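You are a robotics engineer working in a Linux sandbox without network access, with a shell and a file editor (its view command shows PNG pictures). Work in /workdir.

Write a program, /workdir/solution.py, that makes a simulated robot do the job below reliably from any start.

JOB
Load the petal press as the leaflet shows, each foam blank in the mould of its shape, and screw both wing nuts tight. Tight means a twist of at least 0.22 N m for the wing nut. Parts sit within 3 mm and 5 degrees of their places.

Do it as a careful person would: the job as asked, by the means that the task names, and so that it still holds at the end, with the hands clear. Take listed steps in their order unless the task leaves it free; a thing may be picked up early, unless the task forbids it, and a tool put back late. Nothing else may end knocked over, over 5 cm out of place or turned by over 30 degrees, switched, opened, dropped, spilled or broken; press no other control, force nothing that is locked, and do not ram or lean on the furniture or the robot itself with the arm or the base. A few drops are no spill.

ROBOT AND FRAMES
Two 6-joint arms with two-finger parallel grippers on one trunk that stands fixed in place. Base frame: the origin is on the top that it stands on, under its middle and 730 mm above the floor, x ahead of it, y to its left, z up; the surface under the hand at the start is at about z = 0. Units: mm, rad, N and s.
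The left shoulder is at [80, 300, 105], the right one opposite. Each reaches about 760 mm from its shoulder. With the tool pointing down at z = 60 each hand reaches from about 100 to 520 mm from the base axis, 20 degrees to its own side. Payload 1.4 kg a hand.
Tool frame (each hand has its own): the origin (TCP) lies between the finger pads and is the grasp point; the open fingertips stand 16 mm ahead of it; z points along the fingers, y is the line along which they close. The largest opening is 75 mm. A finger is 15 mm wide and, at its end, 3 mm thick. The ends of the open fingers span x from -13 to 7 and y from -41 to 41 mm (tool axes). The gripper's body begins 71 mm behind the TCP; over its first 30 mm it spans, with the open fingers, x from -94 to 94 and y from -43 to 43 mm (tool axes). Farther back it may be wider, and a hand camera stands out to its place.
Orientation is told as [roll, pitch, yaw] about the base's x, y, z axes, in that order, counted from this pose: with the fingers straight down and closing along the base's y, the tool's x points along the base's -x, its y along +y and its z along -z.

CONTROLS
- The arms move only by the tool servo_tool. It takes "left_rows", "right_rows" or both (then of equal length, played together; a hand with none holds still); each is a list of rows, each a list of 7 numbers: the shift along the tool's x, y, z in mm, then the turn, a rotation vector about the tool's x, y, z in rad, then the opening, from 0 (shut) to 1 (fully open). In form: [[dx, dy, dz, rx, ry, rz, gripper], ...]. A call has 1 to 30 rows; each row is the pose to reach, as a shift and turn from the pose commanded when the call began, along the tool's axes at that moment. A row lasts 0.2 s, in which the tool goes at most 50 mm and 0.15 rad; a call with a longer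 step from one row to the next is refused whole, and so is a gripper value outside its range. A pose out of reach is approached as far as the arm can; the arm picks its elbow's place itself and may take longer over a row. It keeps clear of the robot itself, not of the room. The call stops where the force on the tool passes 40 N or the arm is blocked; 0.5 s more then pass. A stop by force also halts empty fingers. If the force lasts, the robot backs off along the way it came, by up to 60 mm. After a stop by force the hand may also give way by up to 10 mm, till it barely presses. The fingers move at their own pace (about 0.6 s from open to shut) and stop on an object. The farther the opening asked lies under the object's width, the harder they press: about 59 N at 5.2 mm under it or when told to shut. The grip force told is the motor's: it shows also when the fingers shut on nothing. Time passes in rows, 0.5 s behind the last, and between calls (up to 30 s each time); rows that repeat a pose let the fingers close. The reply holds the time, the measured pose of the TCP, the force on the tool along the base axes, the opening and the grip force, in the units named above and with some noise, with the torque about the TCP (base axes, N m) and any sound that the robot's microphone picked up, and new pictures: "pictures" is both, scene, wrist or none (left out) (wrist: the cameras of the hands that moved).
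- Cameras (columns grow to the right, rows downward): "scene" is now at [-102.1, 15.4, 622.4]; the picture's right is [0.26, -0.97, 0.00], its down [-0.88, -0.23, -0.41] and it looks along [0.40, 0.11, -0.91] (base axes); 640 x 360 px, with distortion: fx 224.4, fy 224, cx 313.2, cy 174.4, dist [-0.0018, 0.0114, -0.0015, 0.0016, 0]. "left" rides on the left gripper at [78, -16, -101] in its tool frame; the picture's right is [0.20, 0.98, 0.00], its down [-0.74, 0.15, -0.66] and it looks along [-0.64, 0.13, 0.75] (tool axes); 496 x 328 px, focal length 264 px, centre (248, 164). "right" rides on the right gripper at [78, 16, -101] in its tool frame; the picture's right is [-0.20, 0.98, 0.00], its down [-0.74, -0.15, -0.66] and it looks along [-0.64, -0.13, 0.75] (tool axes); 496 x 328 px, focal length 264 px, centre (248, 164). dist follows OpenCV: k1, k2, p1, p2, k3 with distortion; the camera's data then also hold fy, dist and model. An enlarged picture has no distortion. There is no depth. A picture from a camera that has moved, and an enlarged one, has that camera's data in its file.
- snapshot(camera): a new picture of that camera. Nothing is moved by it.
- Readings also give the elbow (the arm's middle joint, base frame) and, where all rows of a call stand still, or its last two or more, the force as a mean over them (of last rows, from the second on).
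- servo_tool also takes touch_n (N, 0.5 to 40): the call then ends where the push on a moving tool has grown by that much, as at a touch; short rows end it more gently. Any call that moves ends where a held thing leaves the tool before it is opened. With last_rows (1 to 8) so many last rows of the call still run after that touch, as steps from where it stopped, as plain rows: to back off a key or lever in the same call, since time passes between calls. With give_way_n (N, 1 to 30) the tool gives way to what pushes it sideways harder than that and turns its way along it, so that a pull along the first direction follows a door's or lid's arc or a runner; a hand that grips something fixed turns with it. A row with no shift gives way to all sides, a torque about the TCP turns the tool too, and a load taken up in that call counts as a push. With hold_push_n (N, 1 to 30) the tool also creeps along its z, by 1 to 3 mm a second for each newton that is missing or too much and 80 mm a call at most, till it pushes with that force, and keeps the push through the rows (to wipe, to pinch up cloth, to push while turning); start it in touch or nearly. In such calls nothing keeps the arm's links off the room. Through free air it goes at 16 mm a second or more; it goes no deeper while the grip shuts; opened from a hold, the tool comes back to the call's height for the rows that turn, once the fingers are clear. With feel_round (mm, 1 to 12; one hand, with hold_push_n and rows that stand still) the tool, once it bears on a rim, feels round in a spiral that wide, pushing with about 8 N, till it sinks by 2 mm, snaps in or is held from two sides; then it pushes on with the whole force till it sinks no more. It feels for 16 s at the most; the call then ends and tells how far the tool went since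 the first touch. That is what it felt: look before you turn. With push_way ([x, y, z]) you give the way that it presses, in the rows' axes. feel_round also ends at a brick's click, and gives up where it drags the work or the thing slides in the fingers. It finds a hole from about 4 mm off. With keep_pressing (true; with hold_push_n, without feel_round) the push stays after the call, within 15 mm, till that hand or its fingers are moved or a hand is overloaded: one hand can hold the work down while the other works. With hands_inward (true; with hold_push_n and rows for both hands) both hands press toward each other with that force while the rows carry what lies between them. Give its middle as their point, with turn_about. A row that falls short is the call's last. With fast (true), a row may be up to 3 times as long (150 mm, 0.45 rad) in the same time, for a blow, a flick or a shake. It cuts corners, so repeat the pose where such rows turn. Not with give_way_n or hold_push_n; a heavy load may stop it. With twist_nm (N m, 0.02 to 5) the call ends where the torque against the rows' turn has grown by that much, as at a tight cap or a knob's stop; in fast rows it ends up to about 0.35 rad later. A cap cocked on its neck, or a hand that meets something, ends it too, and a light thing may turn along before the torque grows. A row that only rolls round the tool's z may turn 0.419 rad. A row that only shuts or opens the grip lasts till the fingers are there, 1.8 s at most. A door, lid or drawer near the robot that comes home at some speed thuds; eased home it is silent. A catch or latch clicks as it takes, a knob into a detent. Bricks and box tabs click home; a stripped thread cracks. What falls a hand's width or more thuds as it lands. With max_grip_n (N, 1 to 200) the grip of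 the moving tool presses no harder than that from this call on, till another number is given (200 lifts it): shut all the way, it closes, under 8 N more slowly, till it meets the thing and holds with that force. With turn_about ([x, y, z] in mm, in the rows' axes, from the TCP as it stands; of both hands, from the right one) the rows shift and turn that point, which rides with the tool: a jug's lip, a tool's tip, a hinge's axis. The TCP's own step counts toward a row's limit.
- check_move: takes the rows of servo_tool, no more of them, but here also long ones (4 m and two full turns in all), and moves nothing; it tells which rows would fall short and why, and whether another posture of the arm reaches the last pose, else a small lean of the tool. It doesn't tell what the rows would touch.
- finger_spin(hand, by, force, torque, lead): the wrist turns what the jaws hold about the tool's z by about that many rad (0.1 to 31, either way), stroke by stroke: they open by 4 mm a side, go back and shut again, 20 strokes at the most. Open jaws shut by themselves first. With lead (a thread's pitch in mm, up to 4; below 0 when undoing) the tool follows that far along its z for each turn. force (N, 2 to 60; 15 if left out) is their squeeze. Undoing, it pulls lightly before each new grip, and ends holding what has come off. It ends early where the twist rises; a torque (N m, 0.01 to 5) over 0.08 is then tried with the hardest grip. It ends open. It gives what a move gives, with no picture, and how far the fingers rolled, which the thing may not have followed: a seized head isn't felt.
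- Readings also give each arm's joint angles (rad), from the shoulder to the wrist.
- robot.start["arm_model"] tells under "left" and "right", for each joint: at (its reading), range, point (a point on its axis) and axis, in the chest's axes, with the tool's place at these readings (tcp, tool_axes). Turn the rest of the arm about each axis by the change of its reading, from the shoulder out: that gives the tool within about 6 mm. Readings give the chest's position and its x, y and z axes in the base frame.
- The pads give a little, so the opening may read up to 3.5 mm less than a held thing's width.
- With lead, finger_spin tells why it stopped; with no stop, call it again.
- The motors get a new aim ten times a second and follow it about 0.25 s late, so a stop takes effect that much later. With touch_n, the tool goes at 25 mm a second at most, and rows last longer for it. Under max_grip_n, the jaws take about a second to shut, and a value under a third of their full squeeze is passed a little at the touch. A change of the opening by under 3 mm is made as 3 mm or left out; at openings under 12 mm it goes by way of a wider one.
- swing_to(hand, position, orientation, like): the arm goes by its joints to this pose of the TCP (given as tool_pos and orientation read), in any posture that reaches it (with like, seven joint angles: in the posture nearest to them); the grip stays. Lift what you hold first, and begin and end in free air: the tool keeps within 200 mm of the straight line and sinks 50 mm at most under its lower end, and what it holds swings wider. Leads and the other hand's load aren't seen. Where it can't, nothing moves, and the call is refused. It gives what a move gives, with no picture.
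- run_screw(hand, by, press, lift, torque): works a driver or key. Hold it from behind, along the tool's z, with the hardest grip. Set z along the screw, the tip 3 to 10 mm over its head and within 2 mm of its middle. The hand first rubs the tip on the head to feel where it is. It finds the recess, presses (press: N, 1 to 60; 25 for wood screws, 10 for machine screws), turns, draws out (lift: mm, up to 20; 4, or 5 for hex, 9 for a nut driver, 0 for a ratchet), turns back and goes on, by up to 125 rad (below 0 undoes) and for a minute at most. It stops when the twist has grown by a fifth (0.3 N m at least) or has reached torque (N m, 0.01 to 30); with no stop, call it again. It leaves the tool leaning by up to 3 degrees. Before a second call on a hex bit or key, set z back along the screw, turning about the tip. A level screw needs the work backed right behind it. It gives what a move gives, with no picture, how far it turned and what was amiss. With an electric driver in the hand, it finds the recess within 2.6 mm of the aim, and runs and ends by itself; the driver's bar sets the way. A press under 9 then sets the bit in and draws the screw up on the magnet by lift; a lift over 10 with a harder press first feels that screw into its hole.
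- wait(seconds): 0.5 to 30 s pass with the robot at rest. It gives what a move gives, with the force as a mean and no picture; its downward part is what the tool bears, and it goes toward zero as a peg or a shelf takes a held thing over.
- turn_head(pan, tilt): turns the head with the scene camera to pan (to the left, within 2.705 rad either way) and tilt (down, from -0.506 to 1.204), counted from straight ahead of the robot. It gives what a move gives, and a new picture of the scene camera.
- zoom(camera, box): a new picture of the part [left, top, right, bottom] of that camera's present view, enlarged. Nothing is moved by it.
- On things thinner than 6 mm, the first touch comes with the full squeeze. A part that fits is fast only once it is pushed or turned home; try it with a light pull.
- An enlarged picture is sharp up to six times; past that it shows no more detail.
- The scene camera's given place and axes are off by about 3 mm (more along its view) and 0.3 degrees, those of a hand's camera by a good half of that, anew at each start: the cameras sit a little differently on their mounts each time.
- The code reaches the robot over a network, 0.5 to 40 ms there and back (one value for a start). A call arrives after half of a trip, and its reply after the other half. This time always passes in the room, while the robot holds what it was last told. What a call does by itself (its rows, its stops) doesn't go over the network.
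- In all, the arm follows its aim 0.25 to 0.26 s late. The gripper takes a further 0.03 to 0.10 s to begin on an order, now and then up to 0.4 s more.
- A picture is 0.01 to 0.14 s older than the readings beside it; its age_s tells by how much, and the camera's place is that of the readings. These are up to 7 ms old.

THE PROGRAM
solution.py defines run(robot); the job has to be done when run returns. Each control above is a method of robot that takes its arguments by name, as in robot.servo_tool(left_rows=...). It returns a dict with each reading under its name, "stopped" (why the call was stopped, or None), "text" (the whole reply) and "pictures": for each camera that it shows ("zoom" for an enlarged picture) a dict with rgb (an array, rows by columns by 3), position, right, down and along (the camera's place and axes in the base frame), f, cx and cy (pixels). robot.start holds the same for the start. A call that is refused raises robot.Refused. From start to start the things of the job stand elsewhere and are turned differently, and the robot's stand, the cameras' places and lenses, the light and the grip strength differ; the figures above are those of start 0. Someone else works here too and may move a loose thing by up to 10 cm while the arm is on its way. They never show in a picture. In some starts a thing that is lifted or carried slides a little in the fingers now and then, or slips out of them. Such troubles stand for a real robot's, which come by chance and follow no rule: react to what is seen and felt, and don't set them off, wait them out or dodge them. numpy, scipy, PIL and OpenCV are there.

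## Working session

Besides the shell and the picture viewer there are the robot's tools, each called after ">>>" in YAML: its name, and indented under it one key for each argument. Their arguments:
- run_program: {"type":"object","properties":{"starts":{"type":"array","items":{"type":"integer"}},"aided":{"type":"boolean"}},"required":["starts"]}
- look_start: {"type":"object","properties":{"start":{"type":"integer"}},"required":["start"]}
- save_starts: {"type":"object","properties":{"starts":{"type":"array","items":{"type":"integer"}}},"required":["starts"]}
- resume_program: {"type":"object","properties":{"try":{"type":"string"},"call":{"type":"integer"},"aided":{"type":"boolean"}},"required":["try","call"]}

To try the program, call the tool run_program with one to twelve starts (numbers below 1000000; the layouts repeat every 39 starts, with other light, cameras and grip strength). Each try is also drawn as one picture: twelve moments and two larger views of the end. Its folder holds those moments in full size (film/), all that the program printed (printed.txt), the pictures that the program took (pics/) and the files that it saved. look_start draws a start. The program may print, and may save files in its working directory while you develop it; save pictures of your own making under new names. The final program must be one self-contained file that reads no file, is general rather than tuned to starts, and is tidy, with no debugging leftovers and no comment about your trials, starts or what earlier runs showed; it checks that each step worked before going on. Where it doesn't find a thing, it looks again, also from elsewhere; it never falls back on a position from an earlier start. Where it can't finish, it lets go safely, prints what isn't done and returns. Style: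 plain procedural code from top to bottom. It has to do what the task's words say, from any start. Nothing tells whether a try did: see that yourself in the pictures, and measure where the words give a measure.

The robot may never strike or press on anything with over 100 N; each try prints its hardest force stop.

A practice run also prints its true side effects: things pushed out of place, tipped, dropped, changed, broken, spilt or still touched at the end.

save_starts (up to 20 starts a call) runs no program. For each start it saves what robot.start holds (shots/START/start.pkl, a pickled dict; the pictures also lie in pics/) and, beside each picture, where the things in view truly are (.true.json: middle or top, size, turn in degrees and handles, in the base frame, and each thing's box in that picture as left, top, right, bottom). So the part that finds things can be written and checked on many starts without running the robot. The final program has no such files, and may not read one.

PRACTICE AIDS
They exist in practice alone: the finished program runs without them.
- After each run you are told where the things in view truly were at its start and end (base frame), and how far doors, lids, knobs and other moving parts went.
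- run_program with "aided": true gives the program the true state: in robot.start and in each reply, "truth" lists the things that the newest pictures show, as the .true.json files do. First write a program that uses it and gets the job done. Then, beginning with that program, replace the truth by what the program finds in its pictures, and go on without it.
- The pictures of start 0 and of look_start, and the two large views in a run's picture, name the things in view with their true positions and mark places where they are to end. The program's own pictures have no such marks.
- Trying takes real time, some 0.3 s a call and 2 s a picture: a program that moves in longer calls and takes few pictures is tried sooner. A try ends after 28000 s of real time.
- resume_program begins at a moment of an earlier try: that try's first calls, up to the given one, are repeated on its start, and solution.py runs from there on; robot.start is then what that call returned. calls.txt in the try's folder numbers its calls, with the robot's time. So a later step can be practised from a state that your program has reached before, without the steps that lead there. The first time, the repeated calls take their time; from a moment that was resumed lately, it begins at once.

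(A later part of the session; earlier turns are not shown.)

```bash
cd /workdir && wc -l src/*.py && cat src/7_handling.py
```

```text
   159 src/1_geometry.py
   157 src/2_models.py
   159 src/3_filter.py
   223 src/4_vision.py
   301 src/5_motion.py
   257 src/6_survey.py
   436 src/7_handling.py
   326 src/8_job.py
    84 src/9_run.py
  2102 total
# ---------------------------------------------------------------- looking with the hands

def close_up(hand, name):
    """An enlarged picture of a small thing from a hand's camera; None for a larger thing."""
    if kind_of(name) in ("nut", "washer"):
        return zoom(hand, apply(thing_pose(name), 2.2 * SHAPES[name].points - (0, 0, 15)))
    return None


def viewpoints(hand, target, distance):
    """The postures in which a hand's camera has the target in front of it, clear of the fingers."""
    world, found = obstacles(hand), []
    outward = np.arctan2(*(target - ARM_FOOT[hand])[1::-1])
    ahead = apply(MOUNT[hand], np.array([0, -0.22, 0.975]) * distance)
    for roll, lean, side in product((0, -40, 40, -80, 80), (0, -30, -15, 15, 30, 45), (0, -20, 20)):
        T = (pose(target, (0, 0, outward)) @ turn(y=-lean * DEG) @ turn(x=side * DEG) @ turn(z=roll * DEG)
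             @ DOWN @ pose(-ahead))
        q = joints_for(hand, T)
        steep = (target - apply(T, MOUNT[hand][:3, 3]))[2] < -0.6 * distance
        if steep and joint_room(q) > 4 * DEG and clearance(hand, q, world) > 28:
            found.append(q)
    return found


def calibrate(name, hand, count=4):
    """Learns an arm's errors by looking at a thing from postures that differ as much as they can."""
    centre = apply(thing_pose(name), SHAPES[name].points.mean(axis=0) * 0.6)
    postures = [q for distance in (230, 290) for q in viewpoints(hand, centre, distance)]
    used, seen = [], 0
    while postures and seen < count and len(used) < 2 * count:
        if used:
            postures.sort(key=lambda q: min(norm((q - u) * (2, 2, 2, 1, 2, 1)) for u in used))
        else:
            postures.sort(key=lambda q: abs(q[5]) + abs(q[4]) + abs(q[1:4].sum() - 2.8), reverse=True)
        used.append(postures.pop())
        travel(hand, used[-1], hold=3)
        view = snapshot(hand)
        if len(used) <= 2:
            observe(view, "fingers")
        seen += bool(observe(view, name, 0.62))
    if not seen:
        del S.things[name]
        raise Setback(f"the {hand} hand doesn't see the {name}")


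# ---------------------------------------------------------------- choosing grasps

def tool_on(along, depth, lean):
    """The tool with its fingertips at (along, 0, depth), its camera toward +x and leaning down by so many degrees."""
    tips = shift(along, 0, depth + 6 * abs(np.sin(lean * DEG)))
    return tips @ turn(y=lean * DEG) @ turn(x=np.pi) @ shift(z=-FINGERTIP)


@lru_cache(maxsize=None)
def grasps(kind):
    """The tool's poses on a thing, each with its cost. They close across its y, or on the ends of a nut's hub."""
    if kind == "plate":
        return [(tool_on(x, 1.5, lean), abs(x - 40) / 25 + abs(lean) / 15)
                for x, lean in product(range(-70, 71, 10), (0, 12, -12, 24, -24, 35))]
    if kind == "nut":
        by_wings = [(shift(z=15.5) @ turn(y=lean * DEG) @ turn(x=np.pi) @ shift(z=7.5 - FINGERTIP), abs(lean) / 20)
                    for lean in (0, 12, -12, 24, -24, 35, -35)]
        by_hub = [(shift(z=6.5) @ turn(z=side * lean * DEG) @ turn(y=(tilt - 90) * DEG) @ turn(z=side * np.pi / 2)
                   @ shift(z=0.5 - FINGERTIP), max((lean - 8) / 10, (8 - lean) / 6) + abs(tilt) / 4)
                  for lean, tilt, side in product((8, -2, 20, 32, -12), (0, 10, -10), (1, -1))]
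        return by_wings + by_hub
    return [(tool_on(0, -3 - 6 * abs(np.sin(lean * DEG)) * (kind == "washer"), lean), abs(lean) / 10)
            for lean in (0, 8, -8, 12, 16, -16, 19, 22, -22, 28, 35, -35)]


def holds(hand, name, grasp):
    """Whether the fingers have stopped at the width that this grasp should give."""
    if on_ends(grasp):
        return abs(S.arms[hand].opening - HUB_H) < 2.2
    least = {"plate": 0.85, "blank": 0.6, "washer": 0.85, "nut": 0.94}[kind_of(name)]
    return least * grip_width(name) < S.arms[hand].opening < grip_width(name) + 4


def same_poses(name, T):
    """The poses in which a thing looks as it does at T."""
    count = 12 if kind_of(name) == "washer" else 2
    return [T @ turn(z=2 * np.pi * k / count) for k in range(count)]


def strain(hand, poses, opening, world, leeway=0.0):
    """How poorly the tool fits at these poses: 0 with room to spare, infinite if not at all."""
    spare, clear, body = np.inf, np.inf, hand_shape(hand, opening)
    for T in poses:
        spare = min(spare, joint_room(joints_for(hand, T)) / DEG + leeway)
        heights = apply(T, body.corners)[:, 2] + np.where(body.corners[:, 2] > -50, 12, -BOARD_H)
        clear = min(clear, heights.min() + leeway)
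        if spare < 1.5 or clear < 3:
            return np.inf
    clear = min(clear, *(room(body, T, world) + leeway for T in poses))
    mishaps = sum(4 / (1 + norm(between(poses[0], T) / spread(15, 15, 15, 8, 8, 8)) ** 2)
                  for each, T in S.mishaps if each == hand)
    return np.inf if clear < 2.5 else 10 * np.exp(-(spare - 1.5) / 2.5) + 10 * np.exp(-(clear - 2.5) / 2.5) + mishaps


def perches(T, tips):
    """Whether fingertips at these points would come down on a board beside a thing that has got to the bare table."""
    under, *beside = at_points(S.ground, np.vstack([T[:3, 3], tips])[None])[0]
    return T[2, 3] < PEDESTAL_H - 4 and any(height > under + BOARD_H / 2 for height in beside)


def easiest(hand, name, T, grasp, rises, world, leeway=0.0):
    """The least strain of a grasp on a thing at T and at these heights above, and the same pose that gives it."""
    flat, opening, options = kind_of(name) in FLAT, open_width(name, grasp), []
    lifts = [shift(z=max(rise, 4 * flat)) for rise in rises]  # fingertips may stand on what bears it
    tips = apply(grasp, list(product((-6, 7), (-opening / 2 - 2, opening / 2 + 2), [FINGERTIP])))
    for same in same_poses(name, T):
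        effort = strain(hand, [lift @ same @ grasp for lift in lifts], opening, world, leeway)
        options.append((effort + 28 * (flat and perches(T, apply(same, tips))), same))
    return min(options, key=lambda option: option[0])


def present_way(name):
    """The way in which a thing is held, at the cost of the grasp that is most like it."""
    grasp = inv(held_pose(name))
    cost = min(grasps(kind_of(name)), key=lambda option: norm(between(grasp, option[0]) * (1, 1, 1, 60, 60, 60)))[1]
    return SimpleNamespace(hand=S.things[name].holder, grasp=grasp, cost=cost)


def ways_at(name, poses, rises, only=None):
    """The hands and grasps that can hold a thing at one of these poses, cheapest first."""
    found, world = [], obstacles(ignored=name)
    options = [(only.hand, (only.grasp, only.cost))] if only else product(HANDS, grasps(kind_of(name)))
    for hand, (grasp, cost) in options:
        effort, same = min((easiest(hand, name, T, grasp, rises, world, 1.5 * bool(only)) for T in poses),
                           key=lambda option: option[0])
        found.append(SimpleNamespace(hand=hand, grasp=grasp, pose=same, cost=cost + effort))
    return sorted([way for way in found if np.isfinite(way.cost)], key=lambda way: way.cost)


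def best_way(name, T, ways, world):
    """Of these ways, the cheapest one that can also hold the thing at T: its whole cost, the way and the same pose."""
    best = (np.inf, None, None)
    for way in ways:
        if way.cost < best[0]:
            effort, same = easiest(way.hand, name, T, way.grasp, (0, 20), world)
            best = min(best, (way.cost + effort, way, same), key=lambda option: option[0])
    return best


def free_places(name, world):
    """Poses at which a thing can be laid down between the arms, each with its price, cheapest first."""
    spread_out = SHAPES[name].points[::3] * (1.1, 1.25, 0)
    found, random = [], np.random.default_rng(0)
    for x, y, yaw in random.uniform((80, -220, 0), (340, 260, 2 * np.pi), (900, 3)):
        T = pose((x, y, 0), (0, 0, yaw))
        heights = at_points(S.ground, apply(T, spread_out)[None])
        if np.isnan(heights).mean() > 0.15:
            continue
        uneven = np.nanmax(heights) - np.nanmin(heights) > 1
        T = shift(z=np.nanmax(heights)) @ T
        clear = room(SHAPES[name], T, world)
        if clear > 10 and (kind_of(name) == "plate" or not uneven):
            found.append((T, 3 * uneven + 10 * np.isnan(heights).mean() + (30 - clear) / 8 + max(170 - x, 0) / 30))
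    return sorted(found, key=lambda place: place[1])


def best_relay(name, takes, ways, world):
    """Where one of the takes can lay a thing down so that one of the ways can take it up:
    the whole cost, that take and the pose."""
    best, takes = (np.inf, None, None), [way for way in takes if not on_ends(way.grasp)]
    for count, (T, price) in enumerate(free_places(name, world) if takes else ()):
        if best[0] < takes[0].cost + ways[0].cost + 1.5 + count / 15:
            break
        onward = best_way(name, T, ways[:30], world)[0]
        if price + onward + takes[0].cost < best[0]:
            cost, way, same = best_way(name, T, takes[:30], world)
            best = min(best, (price + onward + cost, way, same), key=lambda option: option[0])
    return best


def best_meeting(name, giver, ways, world):
    """The pose in the air at which the other hand can best take a thing over: the cost, its grasp and that pose."""
    taker, best, random = other_hand(giver.hand), (np.inf, None, None), np.random.default_rng(0)
    for way in sorted(ways, key=lambda each: each.cost + 10 * (each.hand != taker))[:4]:
        for x, y, z, yaw, lean in random.uniform((220, -120, 170, -np.pi, -1.3), (400, 120, 280, np.pi, 1.3), (500, 5)):
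            tool = pose((x, y, z), (0, 0, yaw)) @ turn(y=lean) @ DOWN
            for T in same_poses(name, tool @ inv(way.grasp)):
                held = T @ giver.grasp
                cost = way.cost + abs(lean) + z / 100
                cost += strain(giver.hand, [held, held @ shift(z=-50)], open_width(name), world)
                if cost < best[0]:
                    around = world + [placed(*part) for part in limbs(giver.hand, joints_for(giver.hand, held), 20)]
                    cost += strain(taker, [shift(z=rise) @ tool for rise in (0, 24, 60)], open_width(name), around)
                    best = min(best, (cost, way.grasp, T), key=lambda option: option[0])
    return best


# ---------------------------------------------------------------- taking and putting

GRIP_FORCE = {"plate": 200, "blank": 4, "washer": 15, "nut": 30}
SHOVE = 42  # how far a thing is pushed at a time


def turn_anchor(name, D):
    """Renames a thing's axes by a turn D that leaves its shape the same."""
    F = np.eye(len(S.x))
    F[np.ix_(S.slot[name], S.slot[name])] = block_diag(D[:3, :3].T, D[:3, :3].T)
    S.things[name].anchor = S.things[name].anchor @ D
    S.x, S.P = F @ S.x, F @ S.P @ F.T


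def approach(hand, T, height, *asides):
    """Goes above a tool pose, or as near to that as the arm gets, shifted by one of the asides to have it in view."""
    world = obstacles(hand)
    for rise, aside in product((height, 0.6 * height, 0.3 * height), (*asides, (0, 0, 0))):
        q = leaning_joints(hand, shift(z=rise) @ T @ pose(aside), 25)
        if q is not None and clearance(hand, q, world) > 6:
            return travel(hand, q)
    return travel(hand, np.clip(joints_for(hand, shift(z=0.5 * height) @ T), JOINT_LOW, JOINT_HIGH))


def rise(hand, height, step=15):
    q = leaning_joints(hand, shift(z=height) @ tool_pose(hand), 20)
    straight(hand, shift(z=height) @ tool_pose(hand) if q is None else tool_at(hand, q), step)


def sight(hand, name):
    """Measures a thing where it lies. If it isn't there, it is forgotten, unless this picture shows where it is."""
    seen = observe(close_up(hand, name) or snapshot(hand), name, 0.45 if kind_of(name) == "nut" else 0.55)
    if seen is False and not carried(other_hand(hand)):
        del S.things[name]
        recognise(table_map([snapshot(hand)]), hand, name)
        raise Setback(f"the {name} isn't where it was")


def look_at_load(hand, name):
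    """Measures how a thing sits in the fingers, where it may have slid."""
    for doubt in (spread(0.4, 0.1, 0.4, 0.3, 0.7, 0.3), stray(name) / 3):
        loosen(name, doubt)
        if observe(close_up(hand, name) or snapshot(hand), name, 0.45):
            return True
    return False


def on_pedestal(name):
    return name in S.pedestals and norm(between(S.pedestals[name][1], thing_pose(name))[:3]) < 10


def give_up_grasp(hand, name, grasp):
    S.mishaps.append((hand, thing_pose(name) @ grasp))
    set_grip(hand, open_width(name, grasp), 3, max_grip_n=200)
    rise(hand, 40)
    loosen(name, spread(5, 5, 2, 3, 3, 8))
    raise Setback(f"the fingers have missed the {name}")


def take(hand, name, grasp):
    """Measures a thing where it lies or where the other hand holds it out, grips it and gets it free."""
    arm, giver, T = S.arms[hand], S.things[name].holder, thing_pose(name)
    turn_anchor(name, inv(T) @ easiest(hand, name, T, grasp, (0, 20), obstacles(hand, name))[1])
    arm.grip = open_width(name, grasp) / FULL_OPENING
    approach(hand, thing_pose(name) @ grasp, 70, (25, 0, 0))
    sight(hand, name)
    if np.isinf(easiest(hand, name, thing_pose(name), grasp, (0,), obstacles(hand, name), 1.5)[0]):
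        raise Setback(f"the {name} needs another grasp")
    for height, step in ((24, 25), (3, 9)):
        straight(hand, shift(z=height) @ thing_pose(name) @ grasp, step)
        sight(hand, name)
    fallen = kind_of(name) in FLAT and not on_pedestal(name)
    for lift in (2.3,) if fallen else (0, 2.5):  # fingertips that rub on what bears the thing hold the arm back
        goal = shift(z=lift) @ thing_pose(name) @ grasp
        miss = align(hand, goal, (0, 0, FINGERTIP), spread(1.3, 1.3, 1.2, 2, 2, 2), 5)
        if miss < 1.7:
            break
    if miss > (3.6 if fallen else 6):
        give_up_grasp(hand, name, grasp)
    if name in BLANKS:  # the light grip that foam needs would stall where the fingertips rub
        set_grip(hand, 0.87 * grip_width(name))
    set_grip(hand, 0, 3, max_grip_n=GRIP_FORCE[kind_of(name)])
    print(f"   gripped {name}: {arm.opening:.1f} of {grip_width(name):.1f}, {S.reply[hand + '_gripper_force']} N")  #D
    if not holds(hand, name, grasp):
        give_up_grasp(hand, name, grasp)
    attach(name, hand)
    arm.holding = arm.opening
    loosen(name, spread(1.5, 3, 1.5, 2, 2, 3))
    if kind_of(name) == "nut":
        loosen(name, spread(0, 0, 0, 7, 3, 3))
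    else:
        insist(lambda x: (held_pose(name, x) @ grasp)[1, [3, 0, 2]], (0.4, DEG, 1.5 * DEG), name)
    if giver in HANDS:
        set_grip(giver, S.arms[giver].opening + 16, 3, max_grip_n=200)
        straight(giver, tool_pose(giver) @ shift(z=-50), 10)
        park(giver)
    else:
        rise(hand, 25, 8)
    look_at_load(hand, name)
    print("   held", fmt(between(inv(grasp), held_pose(name))))  #D


def hand_over(name, ways):
    """Holds a thing out to the other hand, which takes it in one of these ways."""
    giver = present_way(name)
    cost, grasp, T = best_meeting(name, giver, ways, obstacles(ignored=name))
    print("   meeting", cost, T is not None and (T[:3, 3], T[:3, 2], fmt(between(turn(x=np.pi), grasp))))  #D
    if np.isinf(cost):
        raise Setback(f"the {name} can't be handed over")
    travel(giver.hand, joints_for(giver.hand, T @ giver.grasp))
    look_at_load(giver.hand, name)
    take(other_hand(giver.hand), name, grasp)


def release(hand, name, holder=None):
    """Opens the fingers; the thing may shift as it comes to rest."""
    attach(name, holder)
    set_grip(hand, open_width(name), 3, max_grip_n=200)
    loosen(name, spread(2, 2, 2, 4, 2, 3))


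def put_down(hand, name, T):
    approach(hand, T @ inv(held_pose(name)), 35)
    look_at_load(hand, name)
    straight(hand, shift(z=4) @ T @ inv(held_pose(name)), 10)
    straight(hand, shift(z=-2) @ T @ inv(held_pose(name)), 3, learn=False)
    release(hand, name)
    rise(hand, 45)
    sight(hand, name)


def set_aside(hand):
    """Lays down what a hand is holding at the first free place in reach: level if it can, else as it hangs."""
    name = carried(hand)
    if name:
        world, way, hanging = obstacles(ignored=name), present_way(name), DOWN @ held_pose(name)
        hanging[:3, 3] = 0, 0, hanging[2, 3] + max(FINGERTIP, *-apply(hanging, SHAPES[name].corners)[:, 2])
        rests = [hanging] if on_ends(way.grasp) else [pose(), hanging]
        places = (best_way(name, T @ rest, [way], world) for rest in rests for T, _ in free_places(name, world))
        place = next((same for cost, _, same in places if np.isfinite(cost)), None)
        if place is not None:
            put_down(hand, name, place)


def pushed(name, touch, step):
    """Where a thing ends when a fingertip that sticks to it at this point takes a step."""
    T, points = thing_pose(name), SHAPES[name].points
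    gyration = points.var(axis=0).sum() / 2
    for k in range(6):
        middle = apply(T, points.mean(axis=0))
        lever = (touch + step * k / 6 - middle) * (1, 1, 0)
        slide = (gyration * step + (lever @ step) * lever) / (gyration + lever @ lever) / 6
        T = pose(middle + slide, np.cross(lever, slide) / gyration) @ pose(-middle) @ T
    return T


def awkwardness(name, T, world):
    """How hard a thing is to take at T, and how far that is from where the arms work best."""
    ways = ways_at(name, [T], (0, 20))
    crowded = max(3 - room(SHAPES[name], T, world), 0)
    points = apply(T, SHAPES[name].points)
    stubbed = np.mean(at_points(S.ground, points[None]) > points[:, 2].min() + 4)
    remote = norm(T[:2, 3] - (250, np.clip(T[1, 3], -250, 250)))
    return min([40] + [way.cost for way in ways]) + remote / 10 + crowded + 30 * stubbed


def best_shove(name):
    """The hand that can best push a thing to a better place with its shut fingers, and their poses; or None."""
    T, points, world, around = thing_pose(name), SHAPES[name].points, obstacles(ignored=name), obstacles()
    best, plan = awkwardness(name, T, world) + 3, None
    for way, aside in product(np.arange(0, 360, 22.5) * DEG, (0, -0.6, 0.6) if kind_of(name) == "plate" else (0,)):
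        line = pose(apply(T, points.mean(axis=0)) * (1, 1, 0), (0, 0, way))
        ahead, across, up = apply(inv(line) @ T, points).T
        lane = np.abs(across - aside * across.max()) < 10
        height = 0.65 * up[lane].min() + 0.35 * up[lane].max() - 1.5
        touch = apply(line, (ahead[lane].min(), aside * across.max(), height))
        if perches(T, touch + np.outer((-14, 0, SHOVE), line[:3, 0])):
            continue
        left = None
        for hand, lean, side, roll in product(HANDS, (0, 15, 30, 45, -20), (0, 25, -25), (0, 45, -45, 90, -90)):
            cost = (abs(lean) + abs(side)) / 20
            tool = (pose(touch, (0, 0, np.arctan2(*(touch - ARM_FOOT[hand])[1::-1]))) @ turn(y=-lean * DEG)
                    @ turn(x=side * DEG) @ turn(z=roll * DEG) @ DOWN @ shift(z=-FINGERTIP))
            poses = [pose(length * line[:3, 0] + (0, 0, rise)) @ tool
                     for length, rise in ((-14, 20), (-14, 0), (SHOVE, 0))]
            if cost + (left or 0) < best:
                cost += strain(hand, poses[:2], 0, around, 1.5) / 2 + strain(hand, poses[2:], 0, world, 1.5) / 2
                if left is None and np.isfinite(cost):
                    left = awkwardness(name, pushed(name, touch, SHOVE * line[:3, 0]), world)
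                if cost + (left or 0) < best:
                    best, plan = cost + left, (hand, poses)
    print("   shove", best, plan and (plan[0], plan[1][1][:3, 3], plan[1][2][:3, 3], plan[1][1][:3, 2]))  #D
    return plan


def shove(name, hand, poses):
    """Pushes a thing along the table and finds it again. The poses go with the thing as it is seen from nearby."""
    S.arms[hand].grip, planned = 0.0, thing_pose(name)
    approach(hand, poses[0], 15)
    sight(hand, name)
    for T in poses:
        straight(hand, pose((thing_pose(name) - planned)[:3, 3]) @ T, 7, learn=False)
    rise(hand, 35)
    if not find(name):
        raise Setback(f"the {name} isn't to be found")


def fetch(name, seats, rises):
    """Takes a thing up so that it can be held at one of the seats, if need be after laying it down elsewhere or
    handing it over. Gives the hand and that seat."""
    ways = ways_at(name, seats, rises)
    for _ in range(8 if ways else 0):
        world, held = obstacles(ignored=name), S.things[name].holder in HANDS
        if held:
            takes = [present_way(name)]
            way = next(iter(ways_at(name, seats, rises, takes[0])), None)
            cost = way.cost if way else np.inf
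        else:
            cost, way, _ = best_way(name, thing_pose(name), ways, world)
            takes = ways_at(name, [thing_pose(name)], (0, 20))
        detour, first, place = best_relay(name, takes if cost > 9 + ways[0].cost else [], ways, world)
        print(f"   plan {name}: {len(ways)} ways from {ways[0].cost:.1f}, direct {cost:.1f}, relay {detour:.1f}")  #D
        push = None if held or takes and takes[0].cost < 26 else best_shove(name)
        if push:
            shove(name, *push)
        elif not takes:
            break
        elif not held:
            if np.isinf(min(cost, detour)):
                way = min(takes, key=lambda each: each.cost + 6 * (each.hand == ways[0].hand))
            elif detour + 5 < cost:
                way = first
            print("   way", way.hand, fmt(between(turn(x=np.pi), way.grasp)))  #D
            take(way.hand, name, way.grasp)
        elif np.isinf(min(cost, detour)):
            hand_over(name, ways)
        elif detour + 5 < cost:
            print("   relay", place[:3, 3], heading(place) / DEG)  #D
            put_down(first.hand, name, place)
        else:
            return way.hand, way.pose
    raise Setback(f"the {name} is out of reach")
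```

```bash
cd /workdir && cat src/5_motion.py && cat dev/x_edge.py dev/r0.py
```

```text
# ---------------------------------------------------------------- moving the arms

FRICTION = np.array([0.42, 1.15, 1.15, 0.92, 0.62, 0.6]) * DEG  # how far each joint trails its aim, to begin with
JOINT_SCATTER = np.array([0.18, 0.3, 0.3, 0.12, 0.08, 0.1]) * DEG  # how far a small step of each may miss
ROW_MM, ROW_RAD = 47.0, 0.14


def start_arms():
    S.arms, S.pedestals, S.mishaps, S.rejected = {}, {}, [], []
    S.fixtures = [(MAST, pose())] + [(PILLAR, pose(foot)) for foot in ARM_FOOT.values()]
    for hand in HANDS:
        T = read_pose(S.robot.start, hand)
        S.arms[hand] = SimpleNamespace(q=backward(hand, T), aim=backward(hand, T), grip=1.0, opening=FULL_OPENING,
                                       lag={-1: -FRICTION, 1: FRICTION.copy()}, boost=np.full(6, 0.25 * DEG),
                                       slack=np.zeros(6), holding=0.0)


def take_reply(reply):
    S.reply = reply
    for hand in HANDS:
        note_joints(hand, backward(hand, read_pose(reply, hand)))
        S.arms[hand].opening = float(np.clip(reply[hand + "_width"], 0, FULL_OPENING))
    return reply


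def check_load(hand, stopped):
    """A thing that has left the fingers is forgotten, to be looked for anew."""
    name = carried(hand)
    if name and (S.arms[hand].opening < 0.6 * S.arms[hand].holding or "left the" in (stopped or "")):
        print("! slip", name, tool_pose(hand)[:3, 3])  #D
        del S.things[name]
        set_grip(hand, open_width(name), 3, max_grip_n=200)
        raise Slip(f"the {name} has slipped out of the fingers")


def rows_needed(hand, a, b, speed=1.0):
    poses = [forward(hand, a + (b - a) * s) for s in np.linspace(0, 1, 5)]
    steps = np.array([between(A, B) for A, B in zip(poses, poses[1:])])
    return max(1, int(np.ceil(4 * max(norm(steps[:, :3]).max() / ROW_MM, norm(steps[:, 3:]).max() / ROW_RAD) / speed)))


def joint_line(hand, a, b, speed=1.0):
    count = rows_needed(hand, a, b, speed)
    return [a + (b - a) * (k + 1) / count for k in range(count)]


def regain_aim(hand):
    """The robot's aim isn't read and is lost at a stop; aiming at the present pose makes it known."""
    S.arms[hand].aim = S.arms[hand].q
    try:
        take_reply(S.robot.swing_to(hand=hand, position=[float(v) for v in S.reply[hand + "_tool_pos"]],
                                    orientation=[float(v) for v in S.reply[hand + "_orientation"]]))
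    except S.robot.Refused:
        pass


def send(hand, aims, **options):
    """Plays these joint aims, one to a row where the steps allow it. False if the call was stopped."""
    arm, aims = S.arms[hand], list(np.clip(aims, JOINT_LOW + 0.002, JOINT_HIGH - 0.002))
    while aims:
        if S.reply[hand + "_wrist_torque"][2] > 2 * options.get("twist_nm", np.inf):
            return False  # the robot's own stop only sees what the twist grows by within one call
        rows = [row for a, b in zip([arm.aim] + aims, aims) for row in joint_line(hand, a, b)]
        rows, aims, origin = rows[:20], rows[20:], forward(hand, arm.aim)
        steps = [[*between(origin, forward(hand, row)).tolist(), arm.grip] for row in rows]
        reply = take_reply(S.robot.servo_tool(**{hand + "_rows": steps}, **options))
        arm.aim = rows[-1]
        if "out of reach" in reply["text"]:
            print("   SHORT", reply["text"].split("\n")[0][:200], arm.q / DEG)  #D
            S.mishaps.append((hand, tool_at(hand, arm.aim)))
        if reply["stopped"] or "out of reach" in reply["text"]:
            print("   STOPPED", reply["stopped"], hand, forces(hand), arm.q / DEG, rows[0] / DEG, rows[-1] / DEG)  #D
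            regain_aim(hand)
        check_load(hand, reply["stopped"])
        if "left the" in (reply["stopped"] or ""):  # with nothing held, something has only brushed past the fingers
            aims = rows[min(norm(np.array(rows) - arm.q).argmin() + 1, len(rows) - 1):] + aims
        elif reply["stopped"]:
            return False
    return True


def drive(hand, path, hold=2, learn=True, **options):
    """Takes the joints along a path of readings. Each aim leads by what friction will hold the joint back."""
    arm = S.arms[hand]
    q, way, run_up, aims = arm.q, np.zeros(6), np.zeros(6), []
    for goal in path:
        change = np.where(np.abs(goal - q) > 0.06 * DEG, goal - q, 0)
        run_up = np.where(change * way < 0, 0, run_up) + np.abs(change)
        way, q = np.where(change != 0, np.sign(change), way), q + change
        aims.append(q + np.select([way < 0, way > 0], [arm.lag[-1], arm.lag[1]], (arm.lag[-1] + arm.lag[1]) / 2))
    if not send(hand, aims + aims[-1:] * hold, **options):
        return False
    if learn and hold >= 2:
        free = (aims[-1] > JOINT_LOW) & (aims[-1] < JOINT_HIGH) & (run_up > 0.5 * DEG)
        miss = np.clip(q - arm.q, -0.6 * DEG, 0.6 * DEG) * free
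        for side in (-1, 1):
            lag = arm.lag[side] + miss * np.where(way == side, 0.7, -0.2)
            arm.lag[side] = np.clip(lag, side * FRICTION - 0.9 * DEG, side * FRICTION + 0.9 * DEG)
    return True


def set_grip(hand, opening, rows=2, **options):
    S.arms[hand].grip = float(np.clip(opening / FULL_OPENING, 0, 1))
    return send(hand, [S.arms[hand].aim] * rows, **options)


def pulse(hand, change):
    """Shifts joints by fractions of a degree: a short push beyond their friction, then an aim at rest."""
    arm = S.arms[hand]
    start, way = arm.q, np.sign(change)
    middle = start + (arm.lag[-1] + arm.lag[1]) / 2
    push = np.abs(change) / 0.6 + (arm.lag[1] - arm.lag[-1]) / 2 + arm.boost
    done = send(hand, [middle + way * push] + [middle + change] * 2)
    arm.boost = np.clip(arm.boost + 0.6 * way * (start + change - arm.q), -0.3 * DEG, 1.2 * DEG)
    return done


def align(hand, goal, point, tolerance, tries=14):
    """Brings the tool to its goal within a tolerance at a point that it carries, along the base's axes.
    Each try moves only the joints that promise the least error. Gives what is left, in tolerances."""
    arm = S.arms[hand]

    def error(q):
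        T = tool_at(hand, q)
        turned = Rotation.from_matrix(T[:3, :3] @ goal[:3, :3].T).as_rotvec()
        return np.r_[apply(T, point) - apply(goal, point), turned] / tolerance

    for attempt in range(tries):
        e = error(arm.q)
        if norm(e) < 1:
            break
        if attempt == 7:
            regain_aim(hand)
        J = np.transpose([(error(arm.q + 1e-5 * d) - e) / 1e-5 for d in np.eye(6)])
        options = []
        for chosen in list(product((0, 1), repeat=6))[1:]:
            change = -np.linalg.lstsq(J * chosen, e, rcond=None)[0] * chosen
            scatter = np.minimum(JOINT_SCATTER + 0.2 * np.abs(change), 0.35 * DEG) * chosen
            beyond = np.maximum(1.5 * DEG - joint_room(arm.q + change), 0) / DEG
            options.append((norm(e + J @ change) ** 2 + 0.5 * (norm(J.T) ** 2) @ scatter ** 2 + 20 * beyond, change))
        change = min(options, key=lambda option: option[0])[1]
        if norm(e + J @ change) > max(norm(e) - 0.07, 0.5) and joint_room(arm.q) > DEG:
            break
        before = arm.q  #D
        if not (pulse(hand, change) if np.abs(change).max() < 0.7 * DEG else drive(hand, [arm.q + change])):
            break
        print("     try", fmt(e * tolerance), change / DEG, (arm.q - before) / DEG)  #D
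    print("   align", attempt, fmt(error(arm.q) * tolerance))  #D
    return norm(error(arm.q))


def straight(hand, goal, step=12.0, **options):
    """Moves the tool along a straight line, step mm to a row."""
    start = tool_pose(hand)
    d = between(start, goal)
    count = max(1, int(np.ceil(max(norm(d[:3]) / step, norm(d[3:]) / 0.1))))
    path = [joints_for(hand, nudge(start, d * (k + 1) / count)) for k in range(count)]
    return drive(hand, [np.clip(q, JOINT_LOW, JOINT_HIGH) for q in path], **options)


def sink(hand, depth):
    """Lowers the tool by the shoulder alone, so that the other joints keep their places."""
    q = S.arms[hand].q
    rate = (forward(hand, q + (0, 1e-4, 0, 0, 0, 0)) - forward(hand, q))[2, 3] / 1e-4
    return drive(hand, [q - np.array([0, depth / rate, 0, 0, 0, 0]) * k / 3 for k in (1, 2, 3)], learn=False)


def sinking_drift(hand, point, depth):
    """How far a point of the tool moves sideways while the shoulder lowers it."""
    here, there = (apply(forward(hand, S.arms[hand].q + (0, d, 0, 0, 0, 0)), point) for d in (0, 1e-4))
    return (there - here) * (1, 1, 0) * depth / (here - there)[2]


# ---------------------------------------------------------------- keeping clear

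PARKED = np.array([0, -0.65, 1.5, 0.1, 0, 0])  # leaning back, out of the head camera's view
MAST_FOOT = shape([prism(oval(58, 58, corners=8), 0, 25, 15)])
MAST = shape([prism(oval(42, 42, corners=8), 0, 600, 30), prism(oval(60, 60, corners=8), 0, 60, 15)])
WRIST = shape([prism(oval(42, 42, corners=8), -42, 42, 30)])
PILLAR = shape([prism(oval(66, 66, corners=12), 0, 200, 20), box((-39, 37), (-103, 103), (0, 74), 15)])
LEAFLET = shape([solid([(x, y, z) for x, z in ((15, 0), (280, 0), (280, 275), (210, 275)) for y in (-225, 225)], 15)])


def placed(body, T):
    points = apply(T, body.corners)
    return SimpleNamespace(body=body, T=T, low=points.min(axis=0), high=points.max(axis=0))


def limbs(hand, q, opening):
    """A hand and its arm at these joint readings: their shapes, each with its pose."""
    return [(hand_shape(hand, round(opening)), tool_at(hand, q)), (arm_shape(hand, q), pose())]


def obstacles(hand=None, ignored=None):
    """What there is to keep clear of. For a hand, that takes in the other one if it is holding something out."""
    found = [(SHAPES[name], thing_pose(name)) for name, thing in S.things.items()
             if name != ignored and thing.holder not in HANDS]
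    found += [pedestal for name, pedestal in S.pedestals.items() if name != ignored]
    other = other_hand(hand)
    if hand and carried(other):
        found += limbs(other, S.arms[other].q, S.arms[other].opening)
        found += [(SHAPES[name], thing_pose(name)) for name in {carried(other)} - {ignored}]
    return [placed(*item) for item in found + S.fixtures]


def room(body, T, world):
    """The distance of a shape from the nearest obstacle, 30 mm at the most."""
    it = placed(body, T)
    near = [each for each in world if np.maximum(each.low - it.high, it.low - each.high).max() < 30]
    return min([30.0] + [gap(body, T, each.body, each.T) for each in near])


def carried(hand):
    return next((name for name, thing in S.things.items() if thing.holder == hand), None)


def clearance(hand, q, world):
    """The distance of the hand, its wrist and its load from the obstacles and the table."""
    T, name = tool_at(hand, q), carried(hand)
    bodies = [(hand_shape(hand, round(S.arms[hand].opening)), T)]
    bodies += [(SHAPES[name], T @ held_pose(name))] if name else []
    bodies += [(WRIST, pose(point)) for point in arm_points(hand, q)[2:]]
    return min(min(room(body, B, world), apply(B, body.corners)[:, 2].min() - 6) for body, B in bodies)


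def leaning_joints(hand, T, most=90):
    """The joints for a tool pose, with the tool leaning outward as far as is needed to reach it."""
    outward = np.arctan2(*(T[:3, 3] - ARM_FOOT[hand])[1::-1])
    for lean in np.arange(0, most + 1, 4) * DEG:
        leaning = pose(T[:3, 3], lean * np.array([np.sin(outward), -np.cos(outward), 0]))
        q = joints_for(hand, leaning @ frame((0, 0, 0), *T[:3, :3].T))
        if joint_room(q) > 2 * DEG:
            return q
    return None


def is_parked(hand):
    return np.abs(S.arms[hand].q - PARKED).max() < 0.1


def park(hand):
    if not is_parked(hand):
        travel(hand, PARKED, hold=1)


def waypoints(hand, q, world):
    """Postures by which to leave or reach this one: above it, behind it and at random round it."""
    T, random = tool_at(hand, q), np.random.default_rng(0)
    poses = [shift(z=rise) @ T for rise in (25, 60, 110, 170, 230, 300)] + [T @ shift(z=-back) for back in (40, 90)]
    poses += [pose(step) @ T @ turn(*lean)
              for step, lean in zip(random.normal((0, 0, 90), 55, (14, 3)), random.normal(0, 0.2, (14, 3)))]
    found = [leaning_joints(hand, each) for each in poses if each[2, 3] < 420]
    return [each for each in found if each is not None and clearance(hand, each, world) > 4]


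def route(hand, goal):
    """The rows of the shortest way to these joint readings that keeps clear of everything, or as clear as can be."""
    world, stops = obstacles(hand), [S.arms[hand].q, goal]
    ends = [(forward(hand, q)[:3, 3], clearance(hand, q, world)) for q in stops]

    def check(a, b):
        """The least clearance on a leg, and its price for what it lacks; near the ends less is asked."""
        line, k, least, lack = joint_line(hand, a, b, 0.1), 0, 30, 0
        while k < len(line) and lack < 100:
            have, place = clearance(hand, line[k], world), forward(hand, line[k])[:3, 3]
            wanted = min(28, *(clear + 0.2 * norm(place - end) for end, clear in ends)) - 3
            least, lack = min(least, have), max(lack, wanted - have + 10 * max(min(wanted, 5) - have, 0))
            k += max(1, int(have / 6))
        return least, 0.2 * lack

    checked = dict.fromkeys([(0, 1), (1, 0)], check(*stops))
    if checked[0, 1][1] > 0:
        stops += waypoints(hand, stops[0], world) + waypoints(hand, goal, world) + [HOME - (0, 0.4, 0, 0.5, 0, 0)]
    cost = 0.2 + norm((np.array(stops)[:, None] - stops) * (1.5, 1.5, 1.5, 1, 1, 0.7))
    cost[0, 1] = cost[1, 0] = cost[0, 1] + checked[0, 1][1]
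    while True:
        following, legs = dijkstra(cost, indices=1, return_predecessors=True)[1], []
        while not legs or legs[-1][1] != 1:
            here = legs[-1][1] if legs else 0
            legs.append((here, following[here]))
        fresh = [leg for leg in legs if leg not in checked]
        if not fresh:
            break
        for a, b in fresh:
            checked[a, b] = checked[b, a] = check(stops[a], stops[b])
            cost[a, b] = cost[b, a] = cost[a, b] + checked[a, b][1]
        if len(checked) > 1000:
            cost += [[0 if (a, b) in checked else 1000 for a in range(len(cost))] for b in range(len(cost))]
    print(f"   travel {hand} legs={len(legs)} checks={len(checked) // 2} margin={-max(checked[leg][1] for leg in legs) / 0.2:.0f} least {min(checked[leg][0] for leg in legs):.0f} ends {ends[0][1]:.0f} {ends[1][1]:.0f}")  #D
    speeds = np.interp([checked[leg][0] for leg in legs], (8, 24), (0.35, 0.9))
    return [q for (a, b), speed in zip(legs, speeds) for q in joint_line(hand, stops[a], stops[b], speed) + [stops[b]]]


def travel(hand, goal, hold=2):
    if goal is not PARKED and not carried(other_hand(hand)):
        park(other_hand(hand))
    regain_aim(hand)
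    if not drive(hand, route(hand, goal)[:-1], hold) and not (goal is PARKED and is_parked(hand)):
        raise Setback(f"the {hand} arm was stopped on its way")




real_do_step = do_step
PLACES = {"lily": (0, 0)}


def do_step(name, seat, mould):
    if name in BLANKS and name not in DBG.truth:
        DBG.truth[name] = 1
        rng = np.random.default_rng(int(S.reply["time_s"] * 10))
        here = thing_pose(name)
        way = ways_at(name, [here], (0, 20))[0]
        take(way.hand, name, way.grasp)
        best = None
        for k in range(3000):
            T = pose((rng.uniform(200, 430), here[1, 3] - rng.uniform(40, 130), 9), (0, 0, heading(here) + rng.normal(0, 0.4) + np.pi * rng.integers(2)))
            g = at_points(S.ground, apply(T, SHAPES[name].points * 1.1)[None])
            g2 = at_points(S.ground, apply(T, SHAPES[name].points * (1, 1.9, 1))[None])
            if np.nanmax(np.r_[g[0], 0]) < 1 and np.isnan(g).mean() < 0.3 and np.nanmax(np.r_[g2[0], 0]) > 5 and room(SHAPES[name], T, obstacles(ignored=name)) > 8:
                if np.isfinite(strain(way.hand, [T @ inv(held_pose(name))], open_width(name), obstacles(ignored=name))):
                    best = T
                    break
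        print("! dropping", name, None if best is None else (best[:3, 3], heading(best) / DEG))
        if best is not None:
            approach(way.hand, best @ inv(held_pose(name)), 35)
            straight(way.hand, shift(z=2) @ best @ inv(held_pose(name)), 10)
            release(way.hand, name)
            rise(way.hand, 45)
            del S.things[name]
            raise Setback("dropped for the test")
    return real_do_step(name, seat, mould)


real_steps = steps


def steps():
    return list(real_steps())[:5]


def checkpoint(tag):
    state = {k: v for k, v in vars(S).items() if k not in ("robot",)}
    state["reply"] = {k: v for k, v in S.reply.items() if k != "pictures"}
    pickle.dump((state, vars(DBG)), open(f"{tag}.pkl", "wb"))
    print("CHECKPOINT", tag, "time", S.reply["time_s"], "call", getattr(S.robot, "count", 0))


class Counter:
    def __init__(self, robot, count=0):
        self._r, self.count, self.Refused, self.start = robot, count, robot.Refused, robot.start
    def __getattr__(self, name):
        f = getattr(self._r, name)
        def call(**k):
            self.count += 1
            r = f(**k)
            for line in r["text"].split("\n"):
                if "sound" in line or "heard" in line: print("   SOUND", line)
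            if name == "snapshot":
                for t in r.get("truth") or []:
                    key = (t["name"], tuple(t["centre"]), t["yaw"], t["tilt"])
                    if key not in DBG.truth and DBG.truth.get("on"): print("   TRUTH", *key)
                    DBG.truth[key] = 1
            return r
        return call


real_run, real_begin = run, begin


def begin(robot):
    real_begin(robot)
    DBG.truth["on"] = 1
    for hand in HANDS: show_state(hand)


def run(robot):
    try:
        real_run(Counter(robot))
    except Exception as e:
        import traceback
        print(traceback.format_exc())
        print("! CRASH", traceback.extract_tb(e.__traceback__)[-1][1:3], repr(e)[:150])
```

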